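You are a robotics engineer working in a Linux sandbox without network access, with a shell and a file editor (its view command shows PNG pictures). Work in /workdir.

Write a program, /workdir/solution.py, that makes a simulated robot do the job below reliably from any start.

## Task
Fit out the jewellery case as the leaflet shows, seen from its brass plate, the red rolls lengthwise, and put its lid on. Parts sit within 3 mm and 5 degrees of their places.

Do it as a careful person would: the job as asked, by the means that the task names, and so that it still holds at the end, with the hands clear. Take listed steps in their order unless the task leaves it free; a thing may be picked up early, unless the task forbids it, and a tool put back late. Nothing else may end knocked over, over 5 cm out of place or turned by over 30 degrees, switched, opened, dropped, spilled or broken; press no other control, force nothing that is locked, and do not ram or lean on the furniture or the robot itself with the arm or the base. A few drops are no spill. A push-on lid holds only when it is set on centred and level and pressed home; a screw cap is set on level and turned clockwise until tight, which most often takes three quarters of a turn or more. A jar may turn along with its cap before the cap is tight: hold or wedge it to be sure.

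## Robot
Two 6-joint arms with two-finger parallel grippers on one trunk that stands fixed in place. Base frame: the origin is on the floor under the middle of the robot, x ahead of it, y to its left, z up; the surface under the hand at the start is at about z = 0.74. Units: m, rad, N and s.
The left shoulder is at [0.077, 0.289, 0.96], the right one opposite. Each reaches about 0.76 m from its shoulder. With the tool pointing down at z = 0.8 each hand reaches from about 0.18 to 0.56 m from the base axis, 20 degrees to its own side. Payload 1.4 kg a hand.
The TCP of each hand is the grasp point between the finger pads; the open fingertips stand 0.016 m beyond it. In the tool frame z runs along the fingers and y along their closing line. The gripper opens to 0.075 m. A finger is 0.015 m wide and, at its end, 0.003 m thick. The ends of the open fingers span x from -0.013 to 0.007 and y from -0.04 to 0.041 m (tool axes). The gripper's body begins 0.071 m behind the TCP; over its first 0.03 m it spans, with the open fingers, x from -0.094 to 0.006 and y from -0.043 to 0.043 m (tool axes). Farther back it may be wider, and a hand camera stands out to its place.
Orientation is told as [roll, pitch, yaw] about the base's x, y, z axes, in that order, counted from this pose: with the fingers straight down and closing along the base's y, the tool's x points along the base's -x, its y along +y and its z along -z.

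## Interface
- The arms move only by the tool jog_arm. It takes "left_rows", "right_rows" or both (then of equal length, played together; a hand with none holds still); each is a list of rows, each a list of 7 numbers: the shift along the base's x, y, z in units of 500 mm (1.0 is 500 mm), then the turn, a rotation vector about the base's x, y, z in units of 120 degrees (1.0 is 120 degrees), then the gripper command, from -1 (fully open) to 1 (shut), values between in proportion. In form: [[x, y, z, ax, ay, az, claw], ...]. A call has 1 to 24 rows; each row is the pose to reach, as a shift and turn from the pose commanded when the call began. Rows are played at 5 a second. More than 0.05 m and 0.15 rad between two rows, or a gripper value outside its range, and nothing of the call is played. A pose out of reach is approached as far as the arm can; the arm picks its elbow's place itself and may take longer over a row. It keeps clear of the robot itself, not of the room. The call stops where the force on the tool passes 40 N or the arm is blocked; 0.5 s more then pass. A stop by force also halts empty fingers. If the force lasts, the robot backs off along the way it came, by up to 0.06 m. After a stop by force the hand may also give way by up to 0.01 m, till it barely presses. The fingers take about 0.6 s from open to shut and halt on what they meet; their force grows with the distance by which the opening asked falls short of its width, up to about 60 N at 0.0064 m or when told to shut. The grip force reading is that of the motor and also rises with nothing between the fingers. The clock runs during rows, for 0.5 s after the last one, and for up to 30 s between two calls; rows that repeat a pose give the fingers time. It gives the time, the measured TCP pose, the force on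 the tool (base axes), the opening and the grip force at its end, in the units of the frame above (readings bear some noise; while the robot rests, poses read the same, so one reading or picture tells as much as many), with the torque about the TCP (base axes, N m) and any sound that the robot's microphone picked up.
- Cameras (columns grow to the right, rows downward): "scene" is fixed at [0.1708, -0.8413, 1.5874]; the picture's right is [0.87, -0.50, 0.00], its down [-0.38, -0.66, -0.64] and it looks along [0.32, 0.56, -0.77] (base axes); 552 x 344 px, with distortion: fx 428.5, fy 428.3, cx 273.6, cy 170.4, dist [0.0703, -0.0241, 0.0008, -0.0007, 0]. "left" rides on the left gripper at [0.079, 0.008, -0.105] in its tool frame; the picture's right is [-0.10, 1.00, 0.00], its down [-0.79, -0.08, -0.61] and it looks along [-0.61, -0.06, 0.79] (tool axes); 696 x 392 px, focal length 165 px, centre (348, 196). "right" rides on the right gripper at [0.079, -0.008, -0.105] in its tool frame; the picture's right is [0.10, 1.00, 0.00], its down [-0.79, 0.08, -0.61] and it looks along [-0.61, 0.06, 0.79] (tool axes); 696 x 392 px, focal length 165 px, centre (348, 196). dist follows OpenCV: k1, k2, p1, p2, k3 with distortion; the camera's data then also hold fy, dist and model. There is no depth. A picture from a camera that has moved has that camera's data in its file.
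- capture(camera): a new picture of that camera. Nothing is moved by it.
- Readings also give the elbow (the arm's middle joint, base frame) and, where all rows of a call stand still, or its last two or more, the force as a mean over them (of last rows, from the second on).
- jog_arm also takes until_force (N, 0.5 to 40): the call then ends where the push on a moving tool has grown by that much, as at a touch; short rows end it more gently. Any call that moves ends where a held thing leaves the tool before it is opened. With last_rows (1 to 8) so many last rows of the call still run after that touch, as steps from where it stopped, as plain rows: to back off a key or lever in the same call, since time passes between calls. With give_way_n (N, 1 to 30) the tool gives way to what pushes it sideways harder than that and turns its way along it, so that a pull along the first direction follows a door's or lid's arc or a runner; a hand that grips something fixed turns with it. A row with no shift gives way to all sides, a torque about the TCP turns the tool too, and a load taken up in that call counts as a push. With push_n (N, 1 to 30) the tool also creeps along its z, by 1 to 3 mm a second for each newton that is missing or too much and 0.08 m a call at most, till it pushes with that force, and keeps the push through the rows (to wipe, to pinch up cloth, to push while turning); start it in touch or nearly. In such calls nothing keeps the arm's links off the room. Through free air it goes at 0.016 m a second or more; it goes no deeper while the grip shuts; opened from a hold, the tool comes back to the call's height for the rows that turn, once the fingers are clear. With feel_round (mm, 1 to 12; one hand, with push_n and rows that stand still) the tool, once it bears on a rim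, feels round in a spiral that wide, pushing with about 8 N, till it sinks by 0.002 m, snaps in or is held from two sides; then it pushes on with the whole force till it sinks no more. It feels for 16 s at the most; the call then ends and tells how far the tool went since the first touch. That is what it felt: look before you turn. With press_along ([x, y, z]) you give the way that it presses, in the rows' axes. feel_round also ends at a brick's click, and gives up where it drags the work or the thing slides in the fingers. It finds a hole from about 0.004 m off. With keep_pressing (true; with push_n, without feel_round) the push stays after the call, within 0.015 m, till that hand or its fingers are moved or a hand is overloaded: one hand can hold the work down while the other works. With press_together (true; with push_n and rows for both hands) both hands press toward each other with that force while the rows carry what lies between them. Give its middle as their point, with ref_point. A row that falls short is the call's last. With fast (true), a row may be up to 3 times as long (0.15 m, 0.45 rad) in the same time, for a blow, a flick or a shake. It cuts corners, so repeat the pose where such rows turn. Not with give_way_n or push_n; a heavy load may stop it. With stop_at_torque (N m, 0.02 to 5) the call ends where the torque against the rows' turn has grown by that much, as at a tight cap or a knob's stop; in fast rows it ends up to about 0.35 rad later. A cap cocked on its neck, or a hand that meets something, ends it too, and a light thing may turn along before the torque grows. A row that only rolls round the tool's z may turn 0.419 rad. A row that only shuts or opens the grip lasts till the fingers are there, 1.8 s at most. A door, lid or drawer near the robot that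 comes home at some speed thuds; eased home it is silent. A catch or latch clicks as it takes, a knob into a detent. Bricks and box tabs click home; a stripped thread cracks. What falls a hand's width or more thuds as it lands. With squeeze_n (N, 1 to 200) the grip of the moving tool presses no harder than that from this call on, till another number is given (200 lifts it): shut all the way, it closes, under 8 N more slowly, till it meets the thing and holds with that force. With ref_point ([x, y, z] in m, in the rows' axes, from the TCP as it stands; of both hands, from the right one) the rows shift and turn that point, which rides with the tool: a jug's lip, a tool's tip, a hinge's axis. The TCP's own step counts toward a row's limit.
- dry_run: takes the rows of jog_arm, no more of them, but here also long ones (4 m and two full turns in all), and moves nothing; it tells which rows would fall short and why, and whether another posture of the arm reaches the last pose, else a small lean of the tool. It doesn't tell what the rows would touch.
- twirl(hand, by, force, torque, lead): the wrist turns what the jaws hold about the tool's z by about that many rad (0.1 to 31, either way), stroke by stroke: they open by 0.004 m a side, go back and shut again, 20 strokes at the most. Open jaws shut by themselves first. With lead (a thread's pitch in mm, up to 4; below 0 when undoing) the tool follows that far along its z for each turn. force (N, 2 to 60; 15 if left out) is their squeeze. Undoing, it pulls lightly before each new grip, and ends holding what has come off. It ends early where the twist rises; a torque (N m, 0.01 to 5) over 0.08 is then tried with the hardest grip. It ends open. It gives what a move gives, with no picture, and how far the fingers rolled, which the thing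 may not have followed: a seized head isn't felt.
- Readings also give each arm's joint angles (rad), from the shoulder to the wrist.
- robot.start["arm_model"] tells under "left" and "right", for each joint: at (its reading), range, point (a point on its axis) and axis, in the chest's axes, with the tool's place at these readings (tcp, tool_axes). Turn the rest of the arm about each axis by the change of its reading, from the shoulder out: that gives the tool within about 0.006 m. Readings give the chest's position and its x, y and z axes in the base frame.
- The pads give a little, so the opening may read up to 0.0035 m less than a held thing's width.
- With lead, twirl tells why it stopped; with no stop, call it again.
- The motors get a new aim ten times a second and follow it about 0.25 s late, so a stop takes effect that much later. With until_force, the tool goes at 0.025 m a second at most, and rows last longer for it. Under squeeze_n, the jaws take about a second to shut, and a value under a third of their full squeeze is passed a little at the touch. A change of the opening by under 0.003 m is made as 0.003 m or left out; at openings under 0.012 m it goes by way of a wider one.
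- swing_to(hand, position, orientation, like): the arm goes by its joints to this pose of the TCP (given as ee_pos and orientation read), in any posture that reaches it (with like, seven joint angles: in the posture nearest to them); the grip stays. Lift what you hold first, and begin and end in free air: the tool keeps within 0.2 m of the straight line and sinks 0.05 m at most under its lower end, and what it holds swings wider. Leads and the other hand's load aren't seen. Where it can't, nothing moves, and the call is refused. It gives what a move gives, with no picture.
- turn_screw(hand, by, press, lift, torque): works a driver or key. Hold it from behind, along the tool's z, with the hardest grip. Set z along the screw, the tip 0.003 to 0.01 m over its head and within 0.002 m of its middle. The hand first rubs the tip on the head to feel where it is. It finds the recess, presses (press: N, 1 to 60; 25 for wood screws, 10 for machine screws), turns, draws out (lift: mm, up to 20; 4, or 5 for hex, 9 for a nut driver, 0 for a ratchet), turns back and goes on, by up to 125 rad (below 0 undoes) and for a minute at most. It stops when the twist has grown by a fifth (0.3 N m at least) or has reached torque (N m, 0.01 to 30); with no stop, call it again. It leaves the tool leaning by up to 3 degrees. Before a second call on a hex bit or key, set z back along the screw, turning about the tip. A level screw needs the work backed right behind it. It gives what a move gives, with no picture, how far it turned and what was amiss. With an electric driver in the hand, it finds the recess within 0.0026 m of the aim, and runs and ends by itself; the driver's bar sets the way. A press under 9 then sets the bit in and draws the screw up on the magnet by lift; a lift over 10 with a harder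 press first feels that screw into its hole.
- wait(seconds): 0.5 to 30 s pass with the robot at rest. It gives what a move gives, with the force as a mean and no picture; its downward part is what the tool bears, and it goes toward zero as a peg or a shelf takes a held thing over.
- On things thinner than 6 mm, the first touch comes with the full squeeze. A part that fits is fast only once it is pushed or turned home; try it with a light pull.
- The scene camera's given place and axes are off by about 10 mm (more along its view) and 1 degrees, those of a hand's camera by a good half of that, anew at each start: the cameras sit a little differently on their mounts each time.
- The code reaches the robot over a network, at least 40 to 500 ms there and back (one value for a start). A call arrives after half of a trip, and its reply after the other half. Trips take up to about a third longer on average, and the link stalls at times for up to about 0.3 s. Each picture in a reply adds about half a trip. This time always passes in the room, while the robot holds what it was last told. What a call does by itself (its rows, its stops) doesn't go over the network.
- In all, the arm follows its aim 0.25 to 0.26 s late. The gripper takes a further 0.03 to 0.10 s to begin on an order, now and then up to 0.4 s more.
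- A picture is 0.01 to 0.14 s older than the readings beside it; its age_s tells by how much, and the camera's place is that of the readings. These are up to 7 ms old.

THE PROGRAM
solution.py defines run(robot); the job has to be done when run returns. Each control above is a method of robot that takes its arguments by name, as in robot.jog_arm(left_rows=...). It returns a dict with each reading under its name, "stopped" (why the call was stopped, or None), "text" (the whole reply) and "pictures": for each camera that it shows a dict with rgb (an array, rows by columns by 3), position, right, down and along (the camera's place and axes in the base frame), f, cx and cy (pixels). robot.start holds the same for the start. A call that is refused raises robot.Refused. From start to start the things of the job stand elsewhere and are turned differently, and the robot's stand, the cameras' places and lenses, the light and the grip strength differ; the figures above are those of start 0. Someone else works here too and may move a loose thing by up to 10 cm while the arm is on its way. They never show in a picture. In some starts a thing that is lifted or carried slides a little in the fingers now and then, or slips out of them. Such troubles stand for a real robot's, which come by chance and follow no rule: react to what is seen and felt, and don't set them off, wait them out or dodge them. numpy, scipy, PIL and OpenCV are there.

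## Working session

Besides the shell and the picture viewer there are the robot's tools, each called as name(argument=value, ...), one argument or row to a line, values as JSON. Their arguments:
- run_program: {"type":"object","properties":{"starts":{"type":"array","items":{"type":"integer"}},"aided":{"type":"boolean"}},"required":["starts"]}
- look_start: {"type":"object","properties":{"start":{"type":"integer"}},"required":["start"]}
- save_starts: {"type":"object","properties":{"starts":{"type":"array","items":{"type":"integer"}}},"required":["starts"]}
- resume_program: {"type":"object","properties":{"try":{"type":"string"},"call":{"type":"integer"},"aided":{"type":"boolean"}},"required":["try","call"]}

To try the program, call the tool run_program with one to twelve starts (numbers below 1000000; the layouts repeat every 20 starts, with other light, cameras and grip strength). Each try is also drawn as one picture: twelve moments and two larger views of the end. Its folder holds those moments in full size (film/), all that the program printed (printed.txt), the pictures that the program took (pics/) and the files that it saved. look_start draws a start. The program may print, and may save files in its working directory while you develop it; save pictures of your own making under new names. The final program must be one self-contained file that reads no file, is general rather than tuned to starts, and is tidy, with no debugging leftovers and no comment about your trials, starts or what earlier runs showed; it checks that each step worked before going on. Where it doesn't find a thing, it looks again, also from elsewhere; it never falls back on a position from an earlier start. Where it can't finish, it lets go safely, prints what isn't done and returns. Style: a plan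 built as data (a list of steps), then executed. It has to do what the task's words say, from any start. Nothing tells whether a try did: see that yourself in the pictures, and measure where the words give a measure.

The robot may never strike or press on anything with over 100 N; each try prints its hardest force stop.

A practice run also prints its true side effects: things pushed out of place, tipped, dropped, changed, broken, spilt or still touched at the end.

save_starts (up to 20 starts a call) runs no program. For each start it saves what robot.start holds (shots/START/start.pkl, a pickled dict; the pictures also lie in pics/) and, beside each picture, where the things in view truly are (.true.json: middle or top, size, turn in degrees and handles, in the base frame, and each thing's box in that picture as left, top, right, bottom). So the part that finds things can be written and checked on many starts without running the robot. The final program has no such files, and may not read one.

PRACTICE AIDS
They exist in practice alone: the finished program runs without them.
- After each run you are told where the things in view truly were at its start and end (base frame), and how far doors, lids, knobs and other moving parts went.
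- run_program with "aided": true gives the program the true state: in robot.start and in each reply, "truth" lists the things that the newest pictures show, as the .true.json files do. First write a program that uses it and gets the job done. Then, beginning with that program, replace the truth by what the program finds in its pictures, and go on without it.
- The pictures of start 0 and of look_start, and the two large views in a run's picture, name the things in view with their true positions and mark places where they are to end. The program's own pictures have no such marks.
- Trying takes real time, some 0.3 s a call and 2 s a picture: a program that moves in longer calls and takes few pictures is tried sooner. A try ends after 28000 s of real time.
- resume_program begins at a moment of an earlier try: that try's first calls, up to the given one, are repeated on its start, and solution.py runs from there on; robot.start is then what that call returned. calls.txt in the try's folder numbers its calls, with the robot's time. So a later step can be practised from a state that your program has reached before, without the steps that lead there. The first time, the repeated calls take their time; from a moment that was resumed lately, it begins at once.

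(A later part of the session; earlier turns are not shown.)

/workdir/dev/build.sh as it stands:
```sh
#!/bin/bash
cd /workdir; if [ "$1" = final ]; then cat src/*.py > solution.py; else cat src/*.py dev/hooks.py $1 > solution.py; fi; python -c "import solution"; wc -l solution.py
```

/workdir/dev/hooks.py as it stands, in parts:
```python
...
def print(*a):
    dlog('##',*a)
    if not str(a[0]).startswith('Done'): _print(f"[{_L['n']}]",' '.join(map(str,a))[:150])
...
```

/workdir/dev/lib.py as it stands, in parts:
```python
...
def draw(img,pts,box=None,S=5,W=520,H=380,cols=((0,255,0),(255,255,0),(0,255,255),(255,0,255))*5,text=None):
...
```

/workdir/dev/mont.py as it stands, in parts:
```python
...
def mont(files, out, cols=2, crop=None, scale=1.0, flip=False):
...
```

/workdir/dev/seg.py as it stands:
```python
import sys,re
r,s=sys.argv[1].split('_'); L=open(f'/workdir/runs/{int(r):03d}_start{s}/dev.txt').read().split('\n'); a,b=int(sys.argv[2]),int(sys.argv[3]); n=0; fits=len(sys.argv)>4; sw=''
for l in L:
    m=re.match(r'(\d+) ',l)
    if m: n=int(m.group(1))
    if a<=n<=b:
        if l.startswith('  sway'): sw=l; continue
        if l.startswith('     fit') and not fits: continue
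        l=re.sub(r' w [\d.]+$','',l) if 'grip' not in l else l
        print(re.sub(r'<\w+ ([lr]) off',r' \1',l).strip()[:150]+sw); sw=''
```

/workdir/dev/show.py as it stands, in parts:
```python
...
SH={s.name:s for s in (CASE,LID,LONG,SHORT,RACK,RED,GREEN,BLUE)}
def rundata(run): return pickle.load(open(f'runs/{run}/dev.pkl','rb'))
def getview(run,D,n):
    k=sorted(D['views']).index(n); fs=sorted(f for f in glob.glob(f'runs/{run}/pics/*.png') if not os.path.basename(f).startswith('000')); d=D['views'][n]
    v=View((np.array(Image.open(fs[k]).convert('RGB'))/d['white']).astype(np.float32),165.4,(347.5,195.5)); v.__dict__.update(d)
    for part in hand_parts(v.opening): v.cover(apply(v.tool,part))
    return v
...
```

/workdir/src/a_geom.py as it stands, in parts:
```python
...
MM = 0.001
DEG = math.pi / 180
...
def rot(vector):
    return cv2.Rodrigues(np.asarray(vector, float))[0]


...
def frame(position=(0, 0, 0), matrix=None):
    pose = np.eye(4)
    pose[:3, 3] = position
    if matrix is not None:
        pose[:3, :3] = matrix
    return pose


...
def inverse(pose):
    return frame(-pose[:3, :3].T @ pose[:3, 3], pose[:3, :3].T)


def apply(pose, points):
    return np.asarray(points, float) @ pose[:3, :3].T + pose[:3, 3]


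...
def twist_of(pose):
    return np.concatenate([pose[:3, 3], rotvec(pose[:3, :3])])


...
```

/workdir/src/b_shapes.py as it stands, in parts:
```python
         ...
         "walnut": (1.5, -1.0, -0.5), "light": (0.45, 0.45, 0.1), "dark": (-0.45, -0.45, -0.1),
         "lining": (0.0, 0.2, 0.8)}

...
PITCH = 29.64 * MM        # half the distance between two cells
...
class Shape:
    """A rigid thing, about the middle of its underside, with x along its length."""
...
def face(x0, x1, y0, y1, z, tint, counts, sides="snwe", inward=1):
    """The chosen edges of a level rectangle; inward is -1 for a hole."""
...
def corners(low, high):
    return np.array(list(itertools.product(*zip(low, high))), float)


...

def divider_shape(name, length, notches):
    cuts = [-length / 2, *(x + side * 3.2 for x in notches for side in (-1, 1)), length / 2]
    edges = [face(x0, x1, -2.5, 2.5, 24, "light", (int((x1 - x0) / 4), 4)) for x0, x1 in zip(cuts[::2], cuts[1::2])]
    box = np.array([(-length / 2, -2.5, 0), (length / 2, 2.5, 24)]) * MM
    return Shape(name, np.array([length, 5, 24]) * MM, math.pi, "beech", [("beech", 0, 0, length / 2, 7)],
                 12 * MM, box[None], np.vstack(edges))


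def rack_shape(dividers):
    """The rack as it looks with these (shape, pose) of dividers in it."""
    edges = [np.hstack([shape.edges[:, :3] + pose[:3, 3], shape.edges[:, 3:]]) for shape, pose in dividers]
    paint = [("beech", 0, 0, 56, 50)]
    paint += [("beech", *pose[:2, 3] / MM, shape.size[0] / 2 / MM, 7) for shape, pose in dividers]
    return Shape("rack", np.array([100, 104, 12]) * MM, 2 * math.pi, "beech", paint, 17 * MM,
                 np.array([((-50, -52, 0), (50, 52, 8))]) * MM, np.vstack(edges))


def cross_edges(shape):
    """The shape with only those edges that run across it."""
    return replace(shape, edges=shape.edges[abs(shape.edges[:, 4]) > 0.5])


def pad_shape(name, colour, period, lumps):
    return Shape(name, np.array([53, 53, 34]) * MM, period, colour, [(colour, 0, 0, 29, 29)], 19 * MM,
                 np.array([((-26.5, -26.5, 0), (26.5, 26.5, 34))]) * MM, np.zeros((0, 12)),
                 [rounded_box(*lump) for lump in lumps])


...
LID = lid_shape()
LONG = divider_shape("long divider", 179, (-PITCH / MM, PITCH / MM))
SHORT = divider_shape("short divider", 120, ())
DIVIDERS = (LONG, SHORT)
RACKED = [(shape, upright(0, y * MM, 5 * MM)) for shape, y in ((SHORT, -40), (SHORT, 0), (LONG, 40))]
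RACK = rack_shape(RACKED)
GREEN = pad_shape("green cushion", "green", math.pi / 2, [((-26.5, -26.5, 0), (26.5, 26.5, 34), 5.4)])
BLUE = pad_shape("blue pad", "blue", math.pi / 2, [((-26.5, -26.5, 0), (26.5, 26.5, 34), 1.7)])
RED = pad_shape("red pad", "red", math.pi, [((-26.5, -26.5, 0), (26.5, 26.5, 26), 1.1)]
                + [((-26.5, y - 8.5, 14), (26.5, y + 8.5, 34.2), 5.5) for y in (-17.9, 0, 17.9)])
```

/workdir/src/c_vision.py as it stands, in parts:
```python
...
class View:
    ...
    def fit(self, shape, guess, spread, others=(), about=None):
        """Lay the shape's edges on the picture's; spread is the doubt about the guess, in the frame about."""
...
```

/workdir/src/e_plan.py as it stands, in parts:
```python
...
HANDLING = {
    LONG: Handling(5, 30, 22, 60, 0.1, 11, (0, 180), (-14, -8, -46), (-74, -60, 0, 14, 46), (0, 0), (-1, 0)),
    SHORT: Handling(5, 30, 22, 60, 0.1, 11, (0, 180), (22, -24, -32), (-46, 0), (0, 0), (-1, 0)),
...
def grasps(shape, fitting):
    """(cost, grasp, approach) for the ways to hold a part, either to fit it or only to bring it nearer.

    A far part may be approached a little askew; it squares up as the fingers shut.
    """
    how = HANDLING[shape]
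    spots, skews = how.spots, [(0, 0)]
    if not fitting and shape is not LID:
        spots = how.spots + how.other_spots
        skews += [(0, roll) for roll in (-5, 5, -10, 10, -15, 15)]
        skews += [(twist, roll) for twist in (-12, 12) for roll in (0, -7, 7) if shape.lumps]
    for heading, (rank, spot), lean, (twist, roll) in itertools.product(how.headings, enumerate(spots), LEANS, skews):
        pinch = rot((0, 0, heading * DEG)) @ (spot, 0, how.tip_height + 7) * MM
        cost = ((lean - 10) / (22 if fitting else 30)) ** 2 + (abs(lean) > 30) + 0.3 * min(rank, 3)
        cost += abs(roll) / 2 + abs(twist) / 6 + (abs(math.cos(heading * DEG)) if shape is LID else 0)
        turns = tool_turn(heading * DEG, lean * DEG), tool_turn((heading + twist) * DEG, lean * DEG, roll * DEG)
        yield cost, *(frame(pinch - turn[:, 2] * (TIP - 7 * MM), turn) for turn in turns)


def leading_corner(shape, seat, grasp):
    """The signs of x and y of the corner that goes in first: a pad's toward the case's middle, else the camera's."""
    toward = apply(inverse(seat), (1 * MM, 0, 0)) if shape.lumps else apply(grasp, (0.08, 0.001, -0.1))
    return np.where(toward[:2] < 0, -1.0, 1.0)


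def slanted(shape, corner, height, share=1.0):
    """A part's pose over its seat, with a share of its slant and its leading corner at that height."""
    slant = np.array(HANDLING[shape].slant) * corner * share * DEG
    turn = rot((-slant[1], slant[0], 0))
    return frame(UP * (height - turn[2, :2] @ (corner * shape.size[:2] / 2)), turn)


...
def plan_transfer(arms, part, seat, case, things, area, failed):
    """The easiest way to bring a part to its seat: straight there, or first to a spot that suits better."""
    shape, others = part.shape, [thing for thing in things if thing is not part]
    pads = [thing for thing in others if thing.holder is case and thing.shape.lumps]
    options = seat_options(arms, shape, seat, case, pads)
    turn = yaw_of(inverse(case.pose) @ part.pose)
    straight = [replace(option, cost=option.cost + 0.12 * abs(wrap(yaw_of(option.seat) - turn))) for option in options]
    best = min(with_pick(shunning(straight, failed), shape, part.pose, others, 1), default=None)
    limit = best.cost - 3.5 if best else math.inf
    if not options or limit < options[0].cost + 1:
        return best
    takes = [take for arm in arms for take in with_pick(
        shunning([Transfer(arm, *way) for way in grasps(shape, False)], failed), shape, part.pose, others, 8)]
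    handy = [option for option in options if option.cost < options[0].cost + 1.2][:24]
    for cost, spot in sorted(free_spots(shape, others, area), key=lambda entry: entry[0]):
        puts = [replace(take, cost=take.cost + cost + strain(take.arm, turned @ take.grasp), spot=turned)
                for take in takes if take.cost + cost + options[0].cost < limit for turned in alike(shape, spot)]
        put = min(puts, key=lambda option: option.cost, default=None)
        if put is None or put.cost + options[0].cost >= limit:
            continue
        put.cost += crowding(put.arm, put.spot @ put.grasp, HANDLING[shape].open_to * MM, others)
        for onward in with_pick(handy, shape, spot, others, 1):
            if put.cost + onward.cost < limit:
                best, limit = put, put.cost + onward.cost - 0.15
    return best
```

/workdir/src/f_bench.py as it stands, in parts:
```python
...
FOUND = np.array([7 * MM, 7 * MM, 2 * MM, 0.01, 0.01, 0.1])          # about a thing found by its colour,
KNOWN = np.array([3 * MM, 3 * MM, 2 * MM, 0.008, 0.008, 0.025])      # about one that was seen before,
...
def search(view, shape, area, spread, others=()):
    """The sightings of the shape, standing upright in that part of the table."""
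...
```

run_program(
  starts=[8,9,14,5],
  aided=true,
)

```text
start 8: the program ran to its end; ended at 630 s after 248 calls; force stops 0; side effects: none; picture: runs/014_start8/film.png
truly, at the start (base frame, m): walnut jewellery case middle [0.519, -0.17, 0.755], turned 7.0 degrees; long divider middle [0.578, 0.091, 0.757], turned -58.0 degrees; short divider middle [0.511, 0.049, 0.757], turned -58.0 degrees; short divider middle [0.544, 0.07, 0.757], turned -58.0 degrees; red ring pad middle [0.404, 0.224, 0.757], turned -105.0 degrees; red ring pad middle [0.322, -0.155, 0.757], turned 176.0 degrees; green brooch cushion middle [0.341, 0.076, 0.757], turned 66.0 degrees; blue stud pad middle [0.33, -0.239, 0.757], turned -161.0 degrees; blue stud pad middle [0.317, -0.024, 0.757], turned -39.0 degrees; glazed case lid middle [0.506, -0.392, 0.764], turned 90.0 degrees; divider rack middle [0.544, 0.07, 0.746], turned -58.0 degrees
truly, at the end (base frame, m): walnut jewellery case middle [0.519, -0.171, 0.755], turned 7.0 degrees; long divider middle [0.519, -0.17, 0.759], turned -173.0 degrees; short divider middle [0.49, -0.174, 0.759], turned -83.0 degrees; short divider middle [0.549, -0.166, 0.759], turned -83.0 degrees; red ring pad middle [0.404, 0.224, 0.757], turned -105.0 degrees; red ring pad middle [0.322, -0.155, 0.757], turned 176.0 degrees; green brooch cushion middle [0.341, 0.076, 0.757], turned 66.0 degrees; blue stud pad middle [0.33, -0.239, 0.757], turned -161.0 degrees; blue stud pad middle [0.317, -0.024, 0.757], turned -39.0 degrees; glazed case lid middle [0.506, -0.392, 0.764], turned 90.0 degrees; divider rack middle [0.543, 0.069, 0.746], turned -57.0 degrees; leaflet middle [0.78, -0.084, 0.873], turned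 -91.0 degrees; green reel middle [0.37, 0.8, 0.75], turned -80.0 degrees; yellow carton middle [0.48, 0.78, 0.751], turned -95.0 degrees
[82] Trying again: the long divider is not home
[166] Trying again: the short divider is not home

start 9: the program ran to its end; ended at 679 s after 339 calls; force stops 0; side effects: none; picture: runs/014_start9/film.png
truly, at the start (base frame, m): walnut jewellery case middle [0.444, -0.157, 0.755], turned -87.0 degrees; long divider middle [0.501, 0.201, 0.757], turned -85.0 degrees; short divider middle [0.421, 0.194, 0.757], turned -85.0 degrees; short divider middle [0.461, 0.197, 0.757], turned -85.0 degrees; red ring pad middle [0.348, 0.06, 0.757], turned 134.0 degrees; red ring pad middle [0.303, -0.161, 0.757], turned -13.0 degrees; green brooch cushion middle [0.435, 0.001, 0.757], turned -95.0 degrees; blue stud pad middle [0.293, -0.283, 0.757], turned -90.0 degrees; blue stud pad middle [0.343, -0.368, 0.757], turned -115.0 degrees; glazed case lid middle [0.492, -0.382, 0.764], turned -95.0 degrees; divider rack middle [0.461, 0.197, 0.746], turned -85.0 degrees; green reel middle [0.32, 0.75, 0.75], turned -80.0 degrees; yellow carton middle [0.43, 0.73, 0.751], turned -95.0 degrees; leaflet middle [0.689, -0.188, 0.873], turned -88.0 degrees
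truly, at the end (base frame, m): walnut jewellery case middle [0.443, -0.156, 0.755], turned -87.0 degrees; long divider middle [0.444, -0.155, 0.759], turned -87.0 degrees; short divider middle [0.454, -0.125, 0.772], turned -178.0 degrees; short divider middle [0.46, 0.197, 0.757], turned -85.0 degrees; red ring pad middle [0.348, 0.06, 0.757], turned 134.0 degrees; red ring pad middle [0.303, -0.161, 0.757], turned -13.0 degrees; green brooch cushion middle [0.435, 0.001, 0.757], turned -95.0 degrees; blue stud pad middle [0.293, -0.283, 0.757], turned -90.0 degrees; blue stud pad middle [0.343, -0.368, 0.757], turned -115.0 degrees; glazed case lid middle [0.492, -0.382, 0.764], turned -95.0 degrees; leaflet middle [0.689, -0.188, 0.873], turned -88.0 degrees; green reel middle [0.32, 0.75, 0.75], turned -80.0 degrees; yellow carton middle [0.43, 0.73, 0.751], turned -95.0 degrees; divider rack middle [0.46, 0.197, 0.746], turned -85.0 degrees; pink postal box right front ear middle [0.253, 0.882, 0.741], turned to -0.0 degrees (shut 90.0, open 0.0); pink postal box right side middle [0.343, 0.882, 0.741], turned to 0.0 degrees (shut 90.0, open 0.0)
truly, parts that move: pink postal box right front ear turns from 90 (shut) to 0 (open) degrees: -0 at the start, -0 to -0 on the way, -0 at the end; pink postal box right side turns from 90 (shut) to 0 (open) degrees: 0 at the start, 0 to 0 on the way, 0 at the end
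[83] Trying again: the long divider is not home
[167] Trying again: the short divider is not home
[195] Trying again: the short divider is not home
[224] Trying again: the short divider is not home
[252] Trying again: the short divider is not home
[281] Trying again: the short divider is not home
[310] Trying again: the short divider is not home
[339] Trying again: the short divider is not home
[339] Stopped: the short divider could not be fitted. Not done: fit the left short divider; fit the right short divider

start 14: the program ran to its end; ended at 570 s after 279 calls; force stops 0; side effects: none; picture: runs/014_start14/film.png
truly, at the start (base frame, m): walnut jewellery case middle [0.393, -0.219, 0.755], turned 88.0 degrees; long divider middle [0.553, 0.018, 0.757], turned -63.0 degrees; short divider middle [0.482, -0.019, 0.757], turned -63.0 degrees; short divider middle [0.518, -0.001, 0.757], turned -63.0 degrees; red ring pad middle [0.394, -0.02, 0.757], turned -93.0 degrees; red ring pad middle [0.265, -0.183, 0.757], turned 167.0 degrees; green brooch cushion middle [0.392, 0.184, 0.757], turned 60.0 degrees; blue stud pad middle [0.546, -0.337, 0.757], turned -104.0 degrees; blue stud pad middle [0.279, -0.052, 0.757], turned 126.0 degrees; glazed case lid middle [0.424, -0.499, 0.764], turned -174.0 degrees; divider rack middle [0.518, -0.001, 0.746], turned -63.0 degrees; green reel middle [0.32, 0.65, 0.75], turned -80.0 degrees; yellow carton middle [0.43, 0.63, 0.751], turned -95.0 degrees; leaflet middle [0.714, -0.215, 0.873], turned -90.0 degrees; pink postal box right front ear middle [0.253, 0.782, 0.741], turned to -0.0 degrees (shut 90.0, open 0.0); pink postal box right side middle [0.343, 0.782, 0.741], turned to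 0.0 degrees (shut 90.0, open 0.0)
truly, at the end (base frame, m): walnut jewellery case middle [0.393, -0.22, 0.755], turned 88.0 degrees; long divider middle [0.393, -0.22, 0.759], turned -91.0 degrees; short divider middle [0.392, -0.249, 0.759], turned -2.0 degrees; short divider middle [0.393, -0.191, 0.759], turned 178.0 degrees; red ring pad middle [0.394, -0.02, 0.757], turned -93.0 degrees; red ring pad middle [0.265, -0.183, 0.757], turned 167.0 degrees; green brooch cushion middle [0.392, 0.184, 0.757], turned 60.0 degrees; blue stud pad middle [0.546, -0.337, 0.757], turned -104.0 degrees; blue stud pad middle [0.279, -0.052, 0.757], turned 126.0 degrees; glazed case lid middle [0.424, -0.499, 0.764], turned -174.0 degrees; green reel middle [0.32, 0.65, 0.75], turned -80.0 degrees; yellow carton middle [0.43, 0.63, 0.751], turned -95.0 degrees; leaflet middle [0.714, -0.215, 0.873], turned -90.0 degrees; divider rack middle [0.518, 0.0, 0.746], turned -63.0 degrees; pink postal box right front ear middle [0.253, 0.782, 0.741], turned to -0.0 degrees (shut 90.0, open 0.0); pink postal box right side middle [0.343, 0.782, 0.741], turned to 0.0 degrees (shut 90.0, open 0.0)
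truly, parts that move: pink postal box right front ear turns from 90 (shut) to 0 (open) degrees: -0 at the start, -0 to -0 on the way, -0 at the end; pink postal box right side turns from 90 (shut) to 0 (open) degrees: 0 at the start, 0 to 0 on the way, 0 at the end; pink postal box right back ear turns from 90 (shut) to 0 (open) degrees: 0 at the start, 0 to 0 on the way, 0 at the end; pink postal box front wall turns from 90 (shut) to 0 (open) degrees: -0 at the start, -0 to -0 on the way, -0 at the end; pink postal box right lid wing turns from 90 (shut) to 0 (open) degrees: 0 at the start, 0 to 0 on the way, 0 at the end
[165] Trying again: the short divider is not home
[194] Trying again: the short divider is not home
[222] Trying again: the short divider is not home
[251] Trying again: the short divider is not home

start 5: the program ran to its end; ended at 472 s after 208 calls; force stops 0; side effects: none; picture: runs/014_start5/film.png
truly, at the start (base frame, m): walnut jewellery case middle [0.445, -0.123, 0.755], turned -1.0 degrees; long divider middle [0.527, 0.148, 0.757], turned -90.0 degrees; short divider middle [0.447, 0.148, 0.757], turned -90.0 degrees; short divider middle [0.487, 0.148, 0.757], turned -90.0 degrees; red ring pad middle [0.265, -0.021, 0.757], turned -156.0 degrees; red ring pad middle [0.261, -0.195, 0.757], turned -153.0 degrees; green brooch cushion middle [0.328, 0.215, 0.757], turned 178.0 degrees; blue stud pad middle [0.304, -0.312, 0.757], turned -124.0 degrees; blue stud pad middle [0.358, 0.076, 0.757], turned 6.0 degrees; glazed case lid middle [0.567, -0.36, 0.764], turned 107.0 degrees; divider rack middle [0.487, 0.148, 0.746], turned -90.0 degrees
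truly, at the end (base frame, m): walnut jewellery case middle [0.445, -0.123, 0.755], turned -1.0 degrees; long divider middle [0.502, -0.135, 0.767], turned 160.0 degrees; short divider middle [0.443, 0.147, 0.757], turned -89.0 degrees; short divider middle [0.483, 0.148, 0.757], turned -89.0 degrees; red ring pad middle [0.265, -0.021, 0.757], turned -156.0 degrees; red ring pad middle [0.261, -0.195, 0.757], turned -153.0 degrees; green brooch cushion middle [0.328, 0.215, 0.757], turned 178.0 degrees; blue stud pad middle [0.304, -0.312, 0.757], turned -124.0 degrees; blue stud pad middle [0.358, 0.076, 0.757], turned 6.0 degrees; glazed case lid middle [0.567, -0.36, 0.764], turned 107.0 degrees; divider rack middle [0.483, 0.148, 0.746], turned -90.0 degrees; leaflet middle [0.717, 0.03, 0.873], turned -95.0 degrees
[85] Trying again: the long divider is not home
[116] Trying again: the long divider is not home
[132] Trying again: the left arm's move ended early: out of reach
[151] Trying again: the left arm's move ended early: out of reach
[170] Trying again: the left arm's move ended early: out of reach
[189] Trying again: the left arm's move ended early: out of reach
[208] Trying again: the left arm's move ended early: out of reach
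[208] Stopped: the long divider could not be fitted. Not done: fit the long divider; fit the left short divider; fit the right short divider
```

```bash
cd /workdir; cat > dev/forks.py <<'E'
import sys,re
for a in sys.argv[1:]:
    r,s=a.split('_'); L=open(f'/workdir/runs/{int(r):03d}_start{s}/dev.txt').read().split('\n'); out=''; on=False; last=''
    print('==',a)
    for l in L:
        m=re.search(r'TRUE centre \[(.*)\] yaw (\S+) tilt (\S+)',l)
        if ' off ' in l and 'fit' not in l: last=re.search(r'off \[(.*?)\|',l).group(1)
        if m and 'line_up' in l: on=True; out='est(%s)'%','.join('%.0f'%float(v) for v in last.split())
        if m and on: out+=' (%s|%s,%s)'%(','.join('%.0f'%float(v) for v in m.group(1).split()),m.group(2),m.group(3))
        if l.startswith('RESULT out'): print(out,l[7:]); out='   '
        if l.startswith('plan'): on=False
E
python dev/forks.py 14_8 14_9 14_14 14_5 | sed 's/-0\b/0/g'; python dev/seg.py 14_5 66 85 | cut -c1-110
```

```text
== 14_8
est(-5,-1,34) (-4,-2,34|0,2) (-1,0,9|0,5) (-1,-1,9|0,5) (-1,-1,9|0,5) (-1,-1,9|0,5) (-1,-1,9|0,5) out 16.1
est(-8,-1,38) (-7,-2,39|0,1) (0,-1,1|0,0) (0,0,1|0,0) (0,0,1|0,0) (0,0,1|0,0) (0,0,1|0,0) out 0.5
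est(-3,5,34) (-4,6,35|0,2) (-3,0,13|0,4) (-2,1,13|0,4) (-2,1,13|0,4) (-2,1,13|0,4) (-2,1,13|0,4) out 17.7
est(0,6,38) (-1,6,38|0,2) (-1,0,1|0,0) (-1,0,1|0,0) (-1,0,1|0,0) (-1,0,1|0,0) (-1,0,1|0,0) out 0.9
est(-2,2,31) (-3,2,31|0,1) (-1,0,1|0,0) (-1,1,1|0,0) (-1,1,1|0,0) (-1,1,1|0,0) (-1,1,1|0,0) out 0.8
== 14_9
est(-3,4,36) (-4,4,35|0,2) (-2,1,9|0,5) (-2,1,9|0,5) (-2,1,9|0,5) (-2,1,9|0,5) (-2,1,9|0,5) out 17.0
est(-3,6,38) (-3,5,40|0,2) (-1,0,25|-1,4) (0,1,1|0,0) (0,1,1|0,0) (0,1,1|0,0) (0,1,1|0,0) out 0.5
est(-6,-2,37) (-8,-1,38|0,3) (-4,0,25|0,5) (-4,0,13|0,4) (-4,0,13|0,4) (-4,0,13|0,4) (-4,0,13|0,4) out 15.7
est(-7,-2,38) (-7,-2,39|0,2) (-2,1,13|0,4) (-2,1,13|0,4) (-2,1,13|0,4) (-2,1,13|0,4) (-2,1,13|0,4) out 16.8
est(-7,-3,38) (-8,-3,39|0,2) (-6,0,14|4,12) (-6,1,13|1,4) (-7,0,13|0,4) (-6,0,13|-1,4) (-6,0,13|-1,4) out 15.8
est(-5,-2,35) (-15,-2,35|0,3) (-4,1,13|0,4) (-4,0,13|0,4) (-4,0,13|0,4) (-4,0,13|0,4) (-4,0,13|0,4) out 15.8
est(-6,-2,38) (-8,-2,33|0,2) (-5,0,13|0,4) (-5,0,13|0,4) (-5,0,13|0,4) (-5,0,13|0,4) (-5,0,13|0,4) out 16.1
est(-8,-2,40) (-17,-2,41|0,3) (-10,-1,13|0,4) (-10,-1,13|-1,4) (-10,-1,13|-1,4) (-10,-1,13|-1,4) (-10,-1,13|-1,4) out 16.8
est(-6,-2,38) (-19,-1,39|0,3) (-13,-1,14|-1,4) (-13,-1,14|0,4) (-13,-1,14|-1,4) (-13,-1,14|-1,4) (-13,-1,14|-1,4) out 16.9
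== 14_14
est(-2,5,34) (-2,5,30|0,3) (-1,3,25|0,0) (0,-1,1|0,0) (0,0,1|0,0) (0,0,1|0,0) (0,0,1|0,0) out 0.3
est(6,1,33) (5,1,33|1,1) (0,0,1|0,0) (0,1,1|0,0) (1,1,1|0,0) (1,1,1|0,0) (1,1,1|0,0) out 1.2
est(-7,-2,37) (-8,-3,35|1,4) (-2,1,13|0,4) (-2,1,13|0,4) (-1,1,13|0,4) (-1,1,13|0,4) (-1,1,13|0,4) out 16.5
est(-8,-3,38) (-8,-3,39|1,3) (-6,0,13|1,4) (-6,1,13|1,4) (-6,0,13|1,4) (-5,0,13|1,4) (-5,0,13|1,4) out 15.6
est(-8,-3,37) (-7,-4,39|1,3) (-2,0,25|2,4) (-1,1,13|0,4) (-1,1,13|0,4) (-1,0,13|0,4) (-1,0,13|0,4) out 16.3
est(-7,-2,37) (-7,-2,38|1,3) (-4,0,14|4,12) (-5,0,13|1,4) (-5,-1,13|0,4) (-5,-1,13|0,4) (-5,-1,13|0,4) out 16.0
est(-8,-2,37) (-4,-2,50|1,4) (1,0,1|1,0) (1,1,1|0,0) (1,1,1|0,0) (1,1,1|0,0) (1,1,1|0,0) out 0.0
== 14_5
est(-8,-3,39) (-63,-1,48|-1,4) (-58,0,13|-1,8) (-57,0,13|-1,8) (-57,-1,13|-1,8) (-57,-1,13|-1,8) (-57,-1,13|-1,8) out inf
est(-5,-3,37) (-61,-3,42|0,3) (-57,11,9|-19,90) (-57,11,9|-19,90) (-57,11,9|-19,90) (-57,11,9|-19,90) (-57,11,9|-19,90) out inf
66 look look<hover TRUE centre [-56.1   3.   58.7] yaw 0 tilt 1
67 line_up r [-1.1 1.2 38.3 | -0.7 0.7 0.2] h 37.3 39.3 F [-1  0  0]
68 shake_to r [-7.7 -3.1 38.9 | -1.8 2.0 0.1] h 35.9 41.9 F [-1  0  0]
69 look look<line_up TRUE centre [-63.   -1.1  47.7] yaw -1 tilt 4
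70 shake_to r [-6.0 -3.1 38.9 | -2.2 1.5 -0.0] h 36.7 41.1 F [-2 -1  0]
71 lower r [-0.9 -0.3 25.6 | -1.4 -0.2 -0.1] h 26.0 25.1 F [-4 -2  0]
72 relax r [-1.1 -0.4 25.7 | -1.4 -0.1 -0.1] h 26.0 25.5 F [-1  0  0]
73 grip r [-1.1 -0.6 25.8 | -1.4 -0.1 -0.1] h 26.1 25.5 F [-1 -1  0] w 8.2
74 look _<drop_in TRUE centre [-58.   -0.   12.7] yaw -1 tilt 8
75 sway r [-2.7 -0.9 8.9 | -1.0 -0.3 -0.1] h 9.4 8.3 F [0 0 0]
76 look _<drop_in TRUE centre [-57.    0.   12.7] yaw -1 tilt 8
77 sway r [-4.7 -1.8 8.8 | -1.2 0.1 0.1] h 8.8 8.9 F [-1  0 -1]
78 look _<drop_in TRUE centre [-57.   -1.   12.7] yaw -1 tilt 8
79 sway r [1.5 -1.2 6.9 | -1.1 -1.3 -0.0] h 9.1 4.8 F [-1 -1 -1]
80 look _<drop_in TRUE centre [-57.   -1.   12.7] yaw -1 tilt 8
RESULT long  True  h 9.1 4.8
81 relax r [1.6 -1.7 6.9 | -1.1 -1.3 0.1] h 9.1 4.8 F [ 1 -1  0]
82 grip r [1.5 -1.7 6.9 | -1.1 -1.3 0.1] h 9.0 4.8 F [0 0 0] w 22.2
83 rise<let_go r tip [13.1 -2.1 76.4] F [2 1 2]
84 standing_out<run r tip [12.5 77.9 75. ] F [-1  0  0]
85 look standing_out<run TRUE centre [-57.   -1.   12.7] yaw -1 tilt 8
RESULT out inf
## Trying again: the long divider is not home
plan right cost 0.1 lean [  0. -10.] head 180 part [456.2 -125.2 752.1 | -10.4 0.0 177.3] spot False
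```

```bash
cd /workdir; python dev/seg.py 14_5 28 66 f | grep -v "park\|relax\|shake\|0.00/0" | cut -c1-150
```

```text
28 look look_from<calibrate
mount 1.0 [-2.3 2.5 -12.5 | -0.5 -0.3 -0.3]
mount 1.0 [-2.3 2.6 -4.5 | -0.5 -0.3 -0.3]
mount 1.0 [-2.2 2.4 -20.4 | -0.5 -0.3 -0.3]
## Done: find the case and its parts
left [  3.9   9.7 -21.9 -57.6 -26.2 -38.2] [-0.5 -0.2 -1.9 | -0.1 -0.1 0.2]
right [-24.2   6.7 -11.7 -29.7 -21.7  -0.9] [1.4 0.0 -3.2 | -0.2 -0.0 -0.0]
case [458.1 -128.8 740.3 | 0.1 0.0 -2.5]
lid [572.8 -366.2 741.4 | 0.5 -0.2 106.0]
rack [504.9 142.3 739.2 | -0.5 0.1 -91.0]
red pad [275.9 -26.2 737.4 | -0.3 0.1 22.4]
red pad [271.3 -199.9 738.0 | 0.4 -0.0 26.2]
green cushion [345.5 214.9 736.3 | 0.3 -0.1 86.8]
blue pad [375.4 72.2 736.3 | 0.1 0.1 5.1]
blue pad [312.1 -312.0 733.9 | -0.1 -0.1 54.7]
short divider [464.9 143.1 744.4 | -0.5 0.1 -91.0]
short divider [504.9 142.3 744.2 | -0.5 0.1 -91.0]
long divider [544.9 141.6 744.0 | -0.5 0.1 -91.0]
brass [(1, 0.0, 32), (1, 0.0, 15), (-1, 0.67, 16), (-1, 0.99, 40), (-1, 1.0, 84)]
## Done: find the brass plate
===== long divider cpu 36
plan left cost 1.6 lean [  0. -17.] head 0 part [544.9 141.6 744.0 | -0.5 0.1 -91.0] spot [261.3 153.8 740.0 | -0.0 -0.0 -90.0]
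31 approach<run l tip [-75.4  -2.   60.2] F [-4  0 -2]
32 look approach<run TRUE centre [ 77.3 272.4  -1.3] yaw -89 tilt 0
fit rack 0.99/194 d [-0.1 -1.3 -0.1 | -0.3 0.0 -0.3]
fit rack 1.00/36 d [0.5 -0.0 -0.5 | -0.0 -0.0 0.0]
fit rack 0.99/194 d [-0.4 -0.0 0.4 | -0.0 -0.0 0.0]
fit long divider 0.99/105 d [0.4 -0.0 -0.4 | 0.0 -0.0 0.0]
fit long divider 1.00/24 d [0.3 -0.0 -0.2 | 0.0 -0.0 -0.0]
fit long divider 0.99/105 d [-0.1 -0.0 0.0 | 0.0 -0.0 0.0]
33 take<run l tip [-74.1  -2.7  30.8] F [1 0 0]
35 take<run l tip [-74.2  -0.9   6.8] F [-1  0  0]
36 take<run l tip [-73.7  -3.3   7.3] F [-1 -1 -1]
37 grip<take l tip [-74.2  -3.4   7.2] F [1 0 0] w 4.3
38 take l [74.3 272.9 51.2 | -1.1 0.2 -88.6] h 52.1 50.4 F [ 2 -1  0]
39 look take<run TRUE centre [ 78.3 272.4  52.7] yaw -89 tilt 1
40 carry l [-218.6 275.5 26.9 | -1.3 1.5 -87.8] h 26.5 27.3 F [ 0  0 -2]
41 look set_down<run TRUE centre [-214.9  279.3   28.7] yaw -88 tilt 1
42 set_down l [-217.3 275.2 -1.6 | -0.9 0.7 -87.3] h -1.5 -1.7 F [ 0  0 -2]
44 lower l [-212.2 274.6 -9.5 | -0.2 0.2 -87.7] h -9.5 -9.4 F [-2  1  4]
46 grip l [-211.5 274.2 -9.1 | -0.2 0.1 -87.7] h -9.0 -9.3 F [0 0 0] w 8.2
47 look _<set_down TRUE centre [-209.9  278.4   -6.3] yaw -88 tilt 0
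49 grip l [-211.4 273.9 -9.1 | -0.2 0.1 -87.7] h -8.9 -9.3 F [0 0 1] w 45.2
50 rise<let_go l tip [-73.7   3.   68. ] F [-2  0  0]
plan right cost 0.5 lean [  0. -17.] head 180 part [258.4 154.8 740.0 | -0.0 -0.0 -90.1] spot False
54 approach<run r tip [18.6 -2.6 56.9] F [-1 -2  0]
55 look approach<run TRUE centre [-209.9  278.4   -6.3] yaw -88 tilt 0
fit long divider 0.59/63 d [-5.1 -0.4 4.6 | -0.0 -0.2 -1.0]
fit long divider 0.83/20 d [0.4 -0.0 0.3 | 0.0 0.0 0.0]
fit long divider 0.62/66 d [-0.3 0.0 0.0 | -0.0 -0.0 0.0]
fit long divider 0.61/65 d [2.3 -3.5 -0.8 | -0.0 -0.2 -1.0]
fit long divider 0.78/69 d [-10.8 -3.9 0.4 | 0.0 0.6 -0.6]
plan right cost 0.4 lean [  0. -10.] head 180 part [256.8 102.5 740.4 | -0.5 -0.5 -90.6] spot False
56 approach<run r tip [17.  -3.1 62.4] F [-1 -2  0]
57 look approach<run TRUE centre [-209.9  278.4   -6.3] yaw -88 tilt 0
fit long divider 0.73/77 d [0.0 1.9 -0.8 | -0.0 -0.4 -0.4]
fit long divider 0.50/12 d [-1.5 0.0 -0.6 | -0.0 -0.0 -0.0]
fit long divider 0.74/78 d [0.5 0.0 -0.2 | -0.0 -0.0 0.0]
fit long divider 0.72/76 d [-1.7 -0.9 2.9 | 0.0 -0.2 -1.3]
fit long divider 0.73/77 d [-1.6 0.5 -1.3 | 0.0 0.8 -1.0]
58 take<run r tip [15.8 -1.4 32.7] F [-1 -4  0]
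60 take<run r tip [15.7 -1.8  7.7] F [ 0 -2  0]
61 take<run r tip [14.2 -0.8  9.2] F [0 0 0]
62 grip<take r tip [14.3 -0.7  9.2] F [1 1 0] w 4.3
63 take r [-208.2 225.0 49.4 | -0.3 -0.8 -88.4] h 50.5 48.3 F [2 2 1]
64 look take<run TRUE centre [-206.9  280.4   52.7] yaw -89 tilt 1
fit long divider 0.37/11 d [0.0 -0.3 0.0 | 0.0 -0.0 0.4]
fit long divider 0.38/11 d [0.0 0.0 0.0 | -0.0 -0.0 0.2]
65 carry r [0.2 1.3 52.9 | -0.0 -0.7 0.3] h 54.0 51.8 F [ 1  0 -1]
66 look look<hover TRUE centre [-56.1   3.   58.7] yaw 0 tilt 1
fit case 0.87/270 d [-1.1 2.2 -0.2 | -0.0 0.2 -0.1]
```

```bash
cd /workdir; grep "^mount" runs/014_start*/dev.txt runs/012_start5/dev.txt | cut -c6- | awk '{printf "%s %s %s; ", (NR%6==1?"\n"$1:""), $2, $5}'; echo; python dev/show.py big 14_5 55 57 64 66
```

```text
014_start14/dev.txt:mount 1.0 3.9;  1.0 11.9;  1.0 -4.1;  1.0 -8.6;  1.0 -0.6;  1.0 -16.6; 
014_start5/dev.txt:mount 1.0 1.4;  1.0 9.4;  1.0 -6.6;  1.0 -12.5;  1.0 -4.5;  1.0 -20.4; 
014_start8/dev.txt:mount 1.0 7.8;  1.0 15.7;  1.0 -0.2;  1.0 -8.1;  1.0 -0.1;  1.0 -16.1; 
014_start9/dev.txt:mount 1.0 7.5;  1.0 15.5;  1.0 -0.5;  1.0 -4.2;  1.0 3.7;  1.0 -12.2; 
012_start5/dev.txt:mount 1.0 1.4;  1.0 9.4;  1.0 -6.6;  1.0 -12.4;  1.0 -4.4;  1.0 -20.4; 
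```

View /workdir/v/a.png

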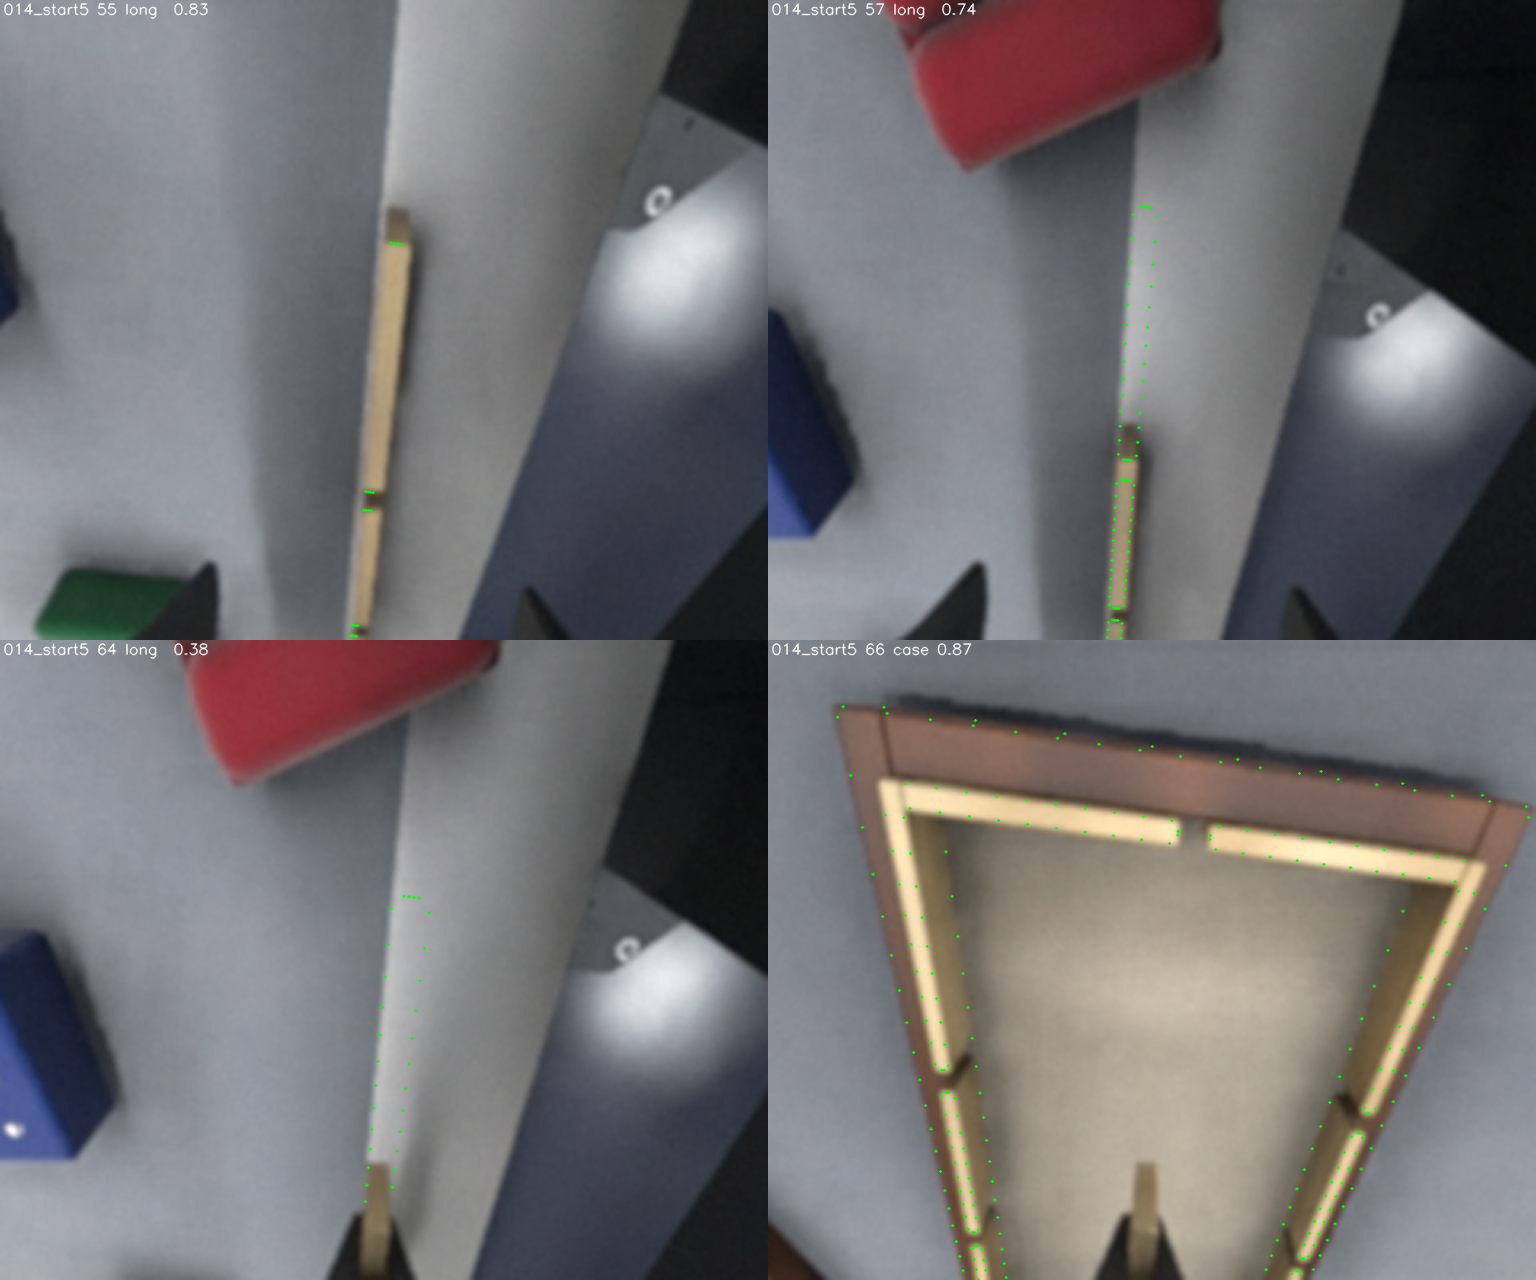

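```bash
cd /workdir; python - <<'E'
def rep(a,b,new):
    global s
    i=s.index(a); j=s.index(b,i); s=s[:i]+new+s[j:]
p='src/b_shapes.py'; s=open(p).read()
s=s.replace('''         "lining": (0.0, 0.2, 0.8)}''','''         "beech": (0.9, 0.3, -1.15), "lining": (0.0, 0.2, 0.8)}''')
rep('def divider_shape','def rack_shape','''def divider_shape(name, length, notches, from_above):
    cuts = [-length / 2, *(x + side * 3.2 for x in notches for side in (-1, 1)), length / 2]
    spans = list(zip(cuts[::2], cuts[1::2]))
    edges = [face(x0, x1, -2.5, 2.5, 24, "light", (int((x1 - x0) / 4), 4))
             for x0, x1 in (spans if from_above else [(cuts[0], cuts[-1])])]
    spine = 0 if from_above else 12
    lumps = [corners((x0, -2.5, z0), (x1, 2.5, z1)) * MM
             for x0, x1, z0, z1 in [(*span, 0, 24) for span in spans] + [(cuts[1], cuts[-2], spine, spine + 12)]]
    box = np.array([(-length / 2, -2.5, 0), (length / 2, 2.5, 24)]) * MM
    return Shape(name, np.array([length, 5, 24]) * MM, math.pi, "beech", [("beech", 0, 0, length / 2, 7)],
                 12 * MM, box[None], np.vstack(edges), lumps)


def lying_shape(divider):
    """A divider that has fallen over, with its top toward +y."""
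    return Shape("lying " + divider.name, divider.size[[0, 2, 1]], 2 * math.pi, "beech",
                 [("beech", 0, 0, divider.size[0] / 2 / MM, 13)], 5 * MM, np.sort(apply(FALLEN, divider.boxes), 1),
                 divider.edges[:0], [apply(FALLEN, lump) for lump in divider.lumps])


''')
rep('def cross_edges','def pad_shape','''def top_face(shape):
    return replace(shape, lumps=[])


def cross_edges(shape):
    return replace(top_face(shape), edges=shape.edges[abs(shape.edges[:, 4]) > 0.5])


def silhouette(shape):
    """The shape as it shows best against the table."""
    return replace(shape, edges=shape.edges[:0]) if shape in DIVIDERS else shape


''')
rep('LONG = divider_shape','RACKED =','''LONG = divider_shape("long divider", 179, (-PITCH / MM, PITCH / MM), True)
SHORT = divider_shape("short divider", 120, (0,), False)
DIVIDERS = (LONG, SHORT)
FALLEN = frame((0, -12 * MM, 2.5 * MM), rot((-90 * DEG, 0, 0)))    # a divider's pose in its lying shape's frame
LYING = {shape: lying_shape(shape) for shape in DIVIDERS}
''')
s=s.rstrip('\n')+'\nPADS = (RED, GREEN, BLUE)\n'
open(p,'w').write(s)
p='src/e_plan.py'; s=open(p).read()
s=s.replace("if shape.lumps]","if shape in PADS]").replace("thing.shape.lumps]","thing.shape in PADS]")
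rep('def leading_corner','def slanted','''def leading_corner(shape, seat, grasp):
    """The signs of x and y of the corner that goes in first.

    A pad's points to the case's middle, the lid's to the camera, and a divider's away from the wrist.
    """
    toward = (apply(inverse(seat), (1 * MM, 0, 0)) if shape in PADS else
              apply(grasp, (0.08, 0.001, -0.1)) if shape is LID else grasp[:3, 2])
    return np.where(toward[:2] < 0, -1.0, 1.0)


''')
s=s.replace("(0, 0), (-1, 0))","(0, 0), (-1.4, 0))")
open(p,'w').write(s)
E
bash dev/build.sh; cat dev/lib.py | head -20; cat > dev/t10.py <<'E'
from show import *
f6=lambda T:'[%.1f %.1f %.1f|%.1f %.1f %.1f]'%(*(twist_of(T)[:3]*1e3),*(twist_of(T)[3:]/DEG))
for run in ['014_start5','014_start8','014_start9','014_start14','012_start9']:
    D=rundata(run); seen=set()
    for f in D['fits']:
        if 'divider' in f['name'] and f['n'] not in seen and abs(f['guess'][2,3]-0.74)<1e-6 and 'locate<approach' in f['who']:
            seen.add(f['n']); v=getview(run,D,f['n']); sh=SH[f['name']]
            best=max([g for g in D['fits'] if g['n']==f['n'] and g['name']==f['name']][:3:2],key=lambda g:g['share'])
            r=v.fit(silhouette(sh),f['guess'],KNOWN,f['others']); r2=v.fit(sh,r.pose,KNOWN/3,f['others'])
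            print(run[2:],f['n'],'top %.2f'%best['share'],f6(inverse(f['guess'])@best['pose']),'sil %.2f/%d'%(r.share,r.count),f6(inverse(f['guess'])@r.pose),'both %.2f'%r2.share,f6(inverse(f['guess'])@r2.pose)[:16])
run='012_start5'; D=rundata(run)
for n in (52,56,60,64):
    v=getview(run,D,n)
    for sh in (silhouette(LONG),LYING[LONG]):
        print(n,sh.name,[('%.2f/%d'%(r.share,r.count),f6(r.pose)) for r in search(v,sh,np.array([(0.13,0.03),(0.39,0.29)]),FOUND)])
E
python dev/t10.py
```

```text
1638 solution.py
import sys,glob,pickle,time,os
sys.path.insert(0,'/workdir/dev'); os.chdir('/workdir')
from data import *
from base import rpy
for _f in sorted(glob.glob('/workdir/src/*.py')): exec(compile(open(_f).read(),_f,'exec'))
def campose(p): return frame(p['position'],rot(rotvec(np.array([p['right'],p['down'],p['along']]).T)))
def draw(img,pts,box=None,S=5,W=520,H=380,cols=((0,255,0),(255,255,0),(0,255,255),(255,0,255))*5,text=None):
    if box is None:
        a=np.vstack(pts) if sum(map(len,pts)) else np.array([[0,0],[696,392]]); lo=np.clip(a.min(0)-12,0,(680,380)).astype(int); hi=np.clip(a.max(0)+12,10,(696,392)).astype(int); box=(*lo,*hi)
        S=min(W/(hi[0]-lo[0]),H/(hi[1]-lo[1]))
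    im=cv2.resize(np.clip(img,0,255).astype(np.uint8)[box[1]:box[3],box[0]:box[2]],None,fx=S,fy=S,interpolation=cv2.INTER_CUBIC)
    for P,c in zip(pts,cols):
        for u in P: cv2.circle(im,tuple(np.round(((u-box[:2]+0.5)*S-0.5)*16).astype(int).tolist()),14,c,-1,cv2.LINE_AA,4)
    if text: cv2.putText(im,text,(3,14),0,0.5,(255,255,255),1,cv2.LINE_AA)
    return im
def oldviews(s,tags):
    M,_,MT=pickle.load(open('dev/mounts.pkl','rb')); st,P=load(f'005_start{s}'); G={}
    for p in P:
        h=p['cam']
        if h=='scene': continue
4_start5 55 top 0.62 [-4.9 -0.4 4.9|-0.0 -0.2 -1.0] sil 0.89/228 [3.3 -2.7 0.0|0.1 -0.2 0.1] both 0.73 [3.7 -2.7 0.1|0.
4_start8 55 top 0.98 [-2.0 -0.7 1.0|0.0 0.7 0.5] sil 1.00/255 [-1.7 -1.0 2.0|-0.5 0.4 0.5] both 0.99 [-1.7 -1.0 1.5|-
4_start8 137 top 1.00 [-3.4 -0.3 1.0|0.0 0.1 0.9] sil 1.00/174 [-3.8 -0.4 0.5|-0.2 0.0 0.8] both 1.00 [-3.7 -0.4 0.6|-
4_start8 221 top 1.00 [-3.0 0.2 0.9|-0.0 0.0 0.3] sil 1.00/175 [-3.3 0.0 0.5|-0.3 0.1 0.3] both 1.00 [-3.2 0.0 0.5|-0
4_start9 56 top 0.96 [-0.0 1.0 0.6|-0.0 -0.2 0.4] sil 1.00/264 [-0.4 0.9 0.5|-0.0 0.1 0.3] both 0.97 [-0.4 0.9 0.4|-0
4_start9 138 top 1.00 [-1.1 0.6 0.2|-0.0 -0.0 0.4] sil 0.99/181 [-1.2 0.3 0.3|-0.3 -0.0 0.5] both 1.00 [-1.1 0.3 0.3|-0
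4_start14 56 top 0.83 [-3.4 -0.6 8.0|0.0 1.0 -0.2] sil 0.92/237 [2.2 -1.2 -0.5|0.0 0.0 -0.3] both 0.86 [4.1 -1.2 -1.2|-
4_start14 139 top 1.00 [-3.9 2.8 10.0|-0.0 0.0 -0.2] sil 0.90/166 [-0.2 2.8 0.5|-0.0 0.0 -0.2] both 0.89 [0.2 2.8 0.3|-0.
2_start9 53 top 1.00 [-1.3 -0.5 0.7|-0.0 0.1 0.4] sil 1.00/263 [-1.8 -0.8 0.5|-0.1 -0.0 0.4] both 1.00 [-1.4 -0.8 0.6|-
2_start9 265 top 1.00 [-2.0 -0.3 -0.6|0.0 0.4 0.2] sil 1.00/249 [-1.7 -0.6 0.4|-0.4 0.1 0.3] both 0.99 [-1.8 -0.7 -0.3|
2_start9 481 top 1.00 [3.3 -0.5 -0.1|0.0 0.2 0.2] sil 1.00/280 [3.5 -0.9 0.4|-0.3 -0.2 0.2] both 1.00 [3.5 -0.9 0.2|-0
2_start9 573 top 1.00 [-3.0 1.2 -0.2|-0.0 -0.1 0.5] sil 1.00/180 [-3.5 1.0 -0.8|-0.1 -0.1 0.5] both 1.00 [-3.3 1.0 -0.8|-
2_start9 638 top 1.00 [-2.6 -0.1 0.4|0.0 -0.0 0.3] sil 0.98/175 [-2.9 -0.5 0.3|-0.5 0.0 0.3] both 1.00 [-2.6 -0.5 0.4|-
52 long divider []
52 lying long divider [('0.93/254', '[264.5 162.5 745.4|0.1 0.1 -90.1]'), ('0.77/172', '[264.5 100.2 742.9|0.3 -0.3 89.9]')]
56 long divider []
56 lying long divider [('0.98/281', '[266.6 158.1 742.8|-0.2 -0.3 -90.5]')]
60 long divider []
60 lying long divider [('0.93/251', '[264.1 162.5 745.8|0.1 -0.0 -90.1]')]
64 long divider []
64 lying long divider [('0.98/283', '[266.9 157.7 742.6|-0.3 -0.4 -90.5]')]
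```

```bash
cd /workdir; cat > dev/t11.py <<'E'
from show import *
ims=[]
for run,n in [('014_start14',56),('014_start14',139),('014_start5',55)]:
    D=rundata(run); f=[f for f in D['fits'] if f['n']==n][0]; v=getview(run,D,n); sh=silhouette(SH[f['name']])
    r=v.fit(sh,f['guess'],KNOWN,f['others']); ims.append(draw(v.image*1.2,[v.edges(sh,r.pose,f['others'])[1][::2]],(310,20,390,190),3.5))
mont(ims,'v/a.png',cols=3)
E
python dev/t11.py
```

```text
(no output)
```

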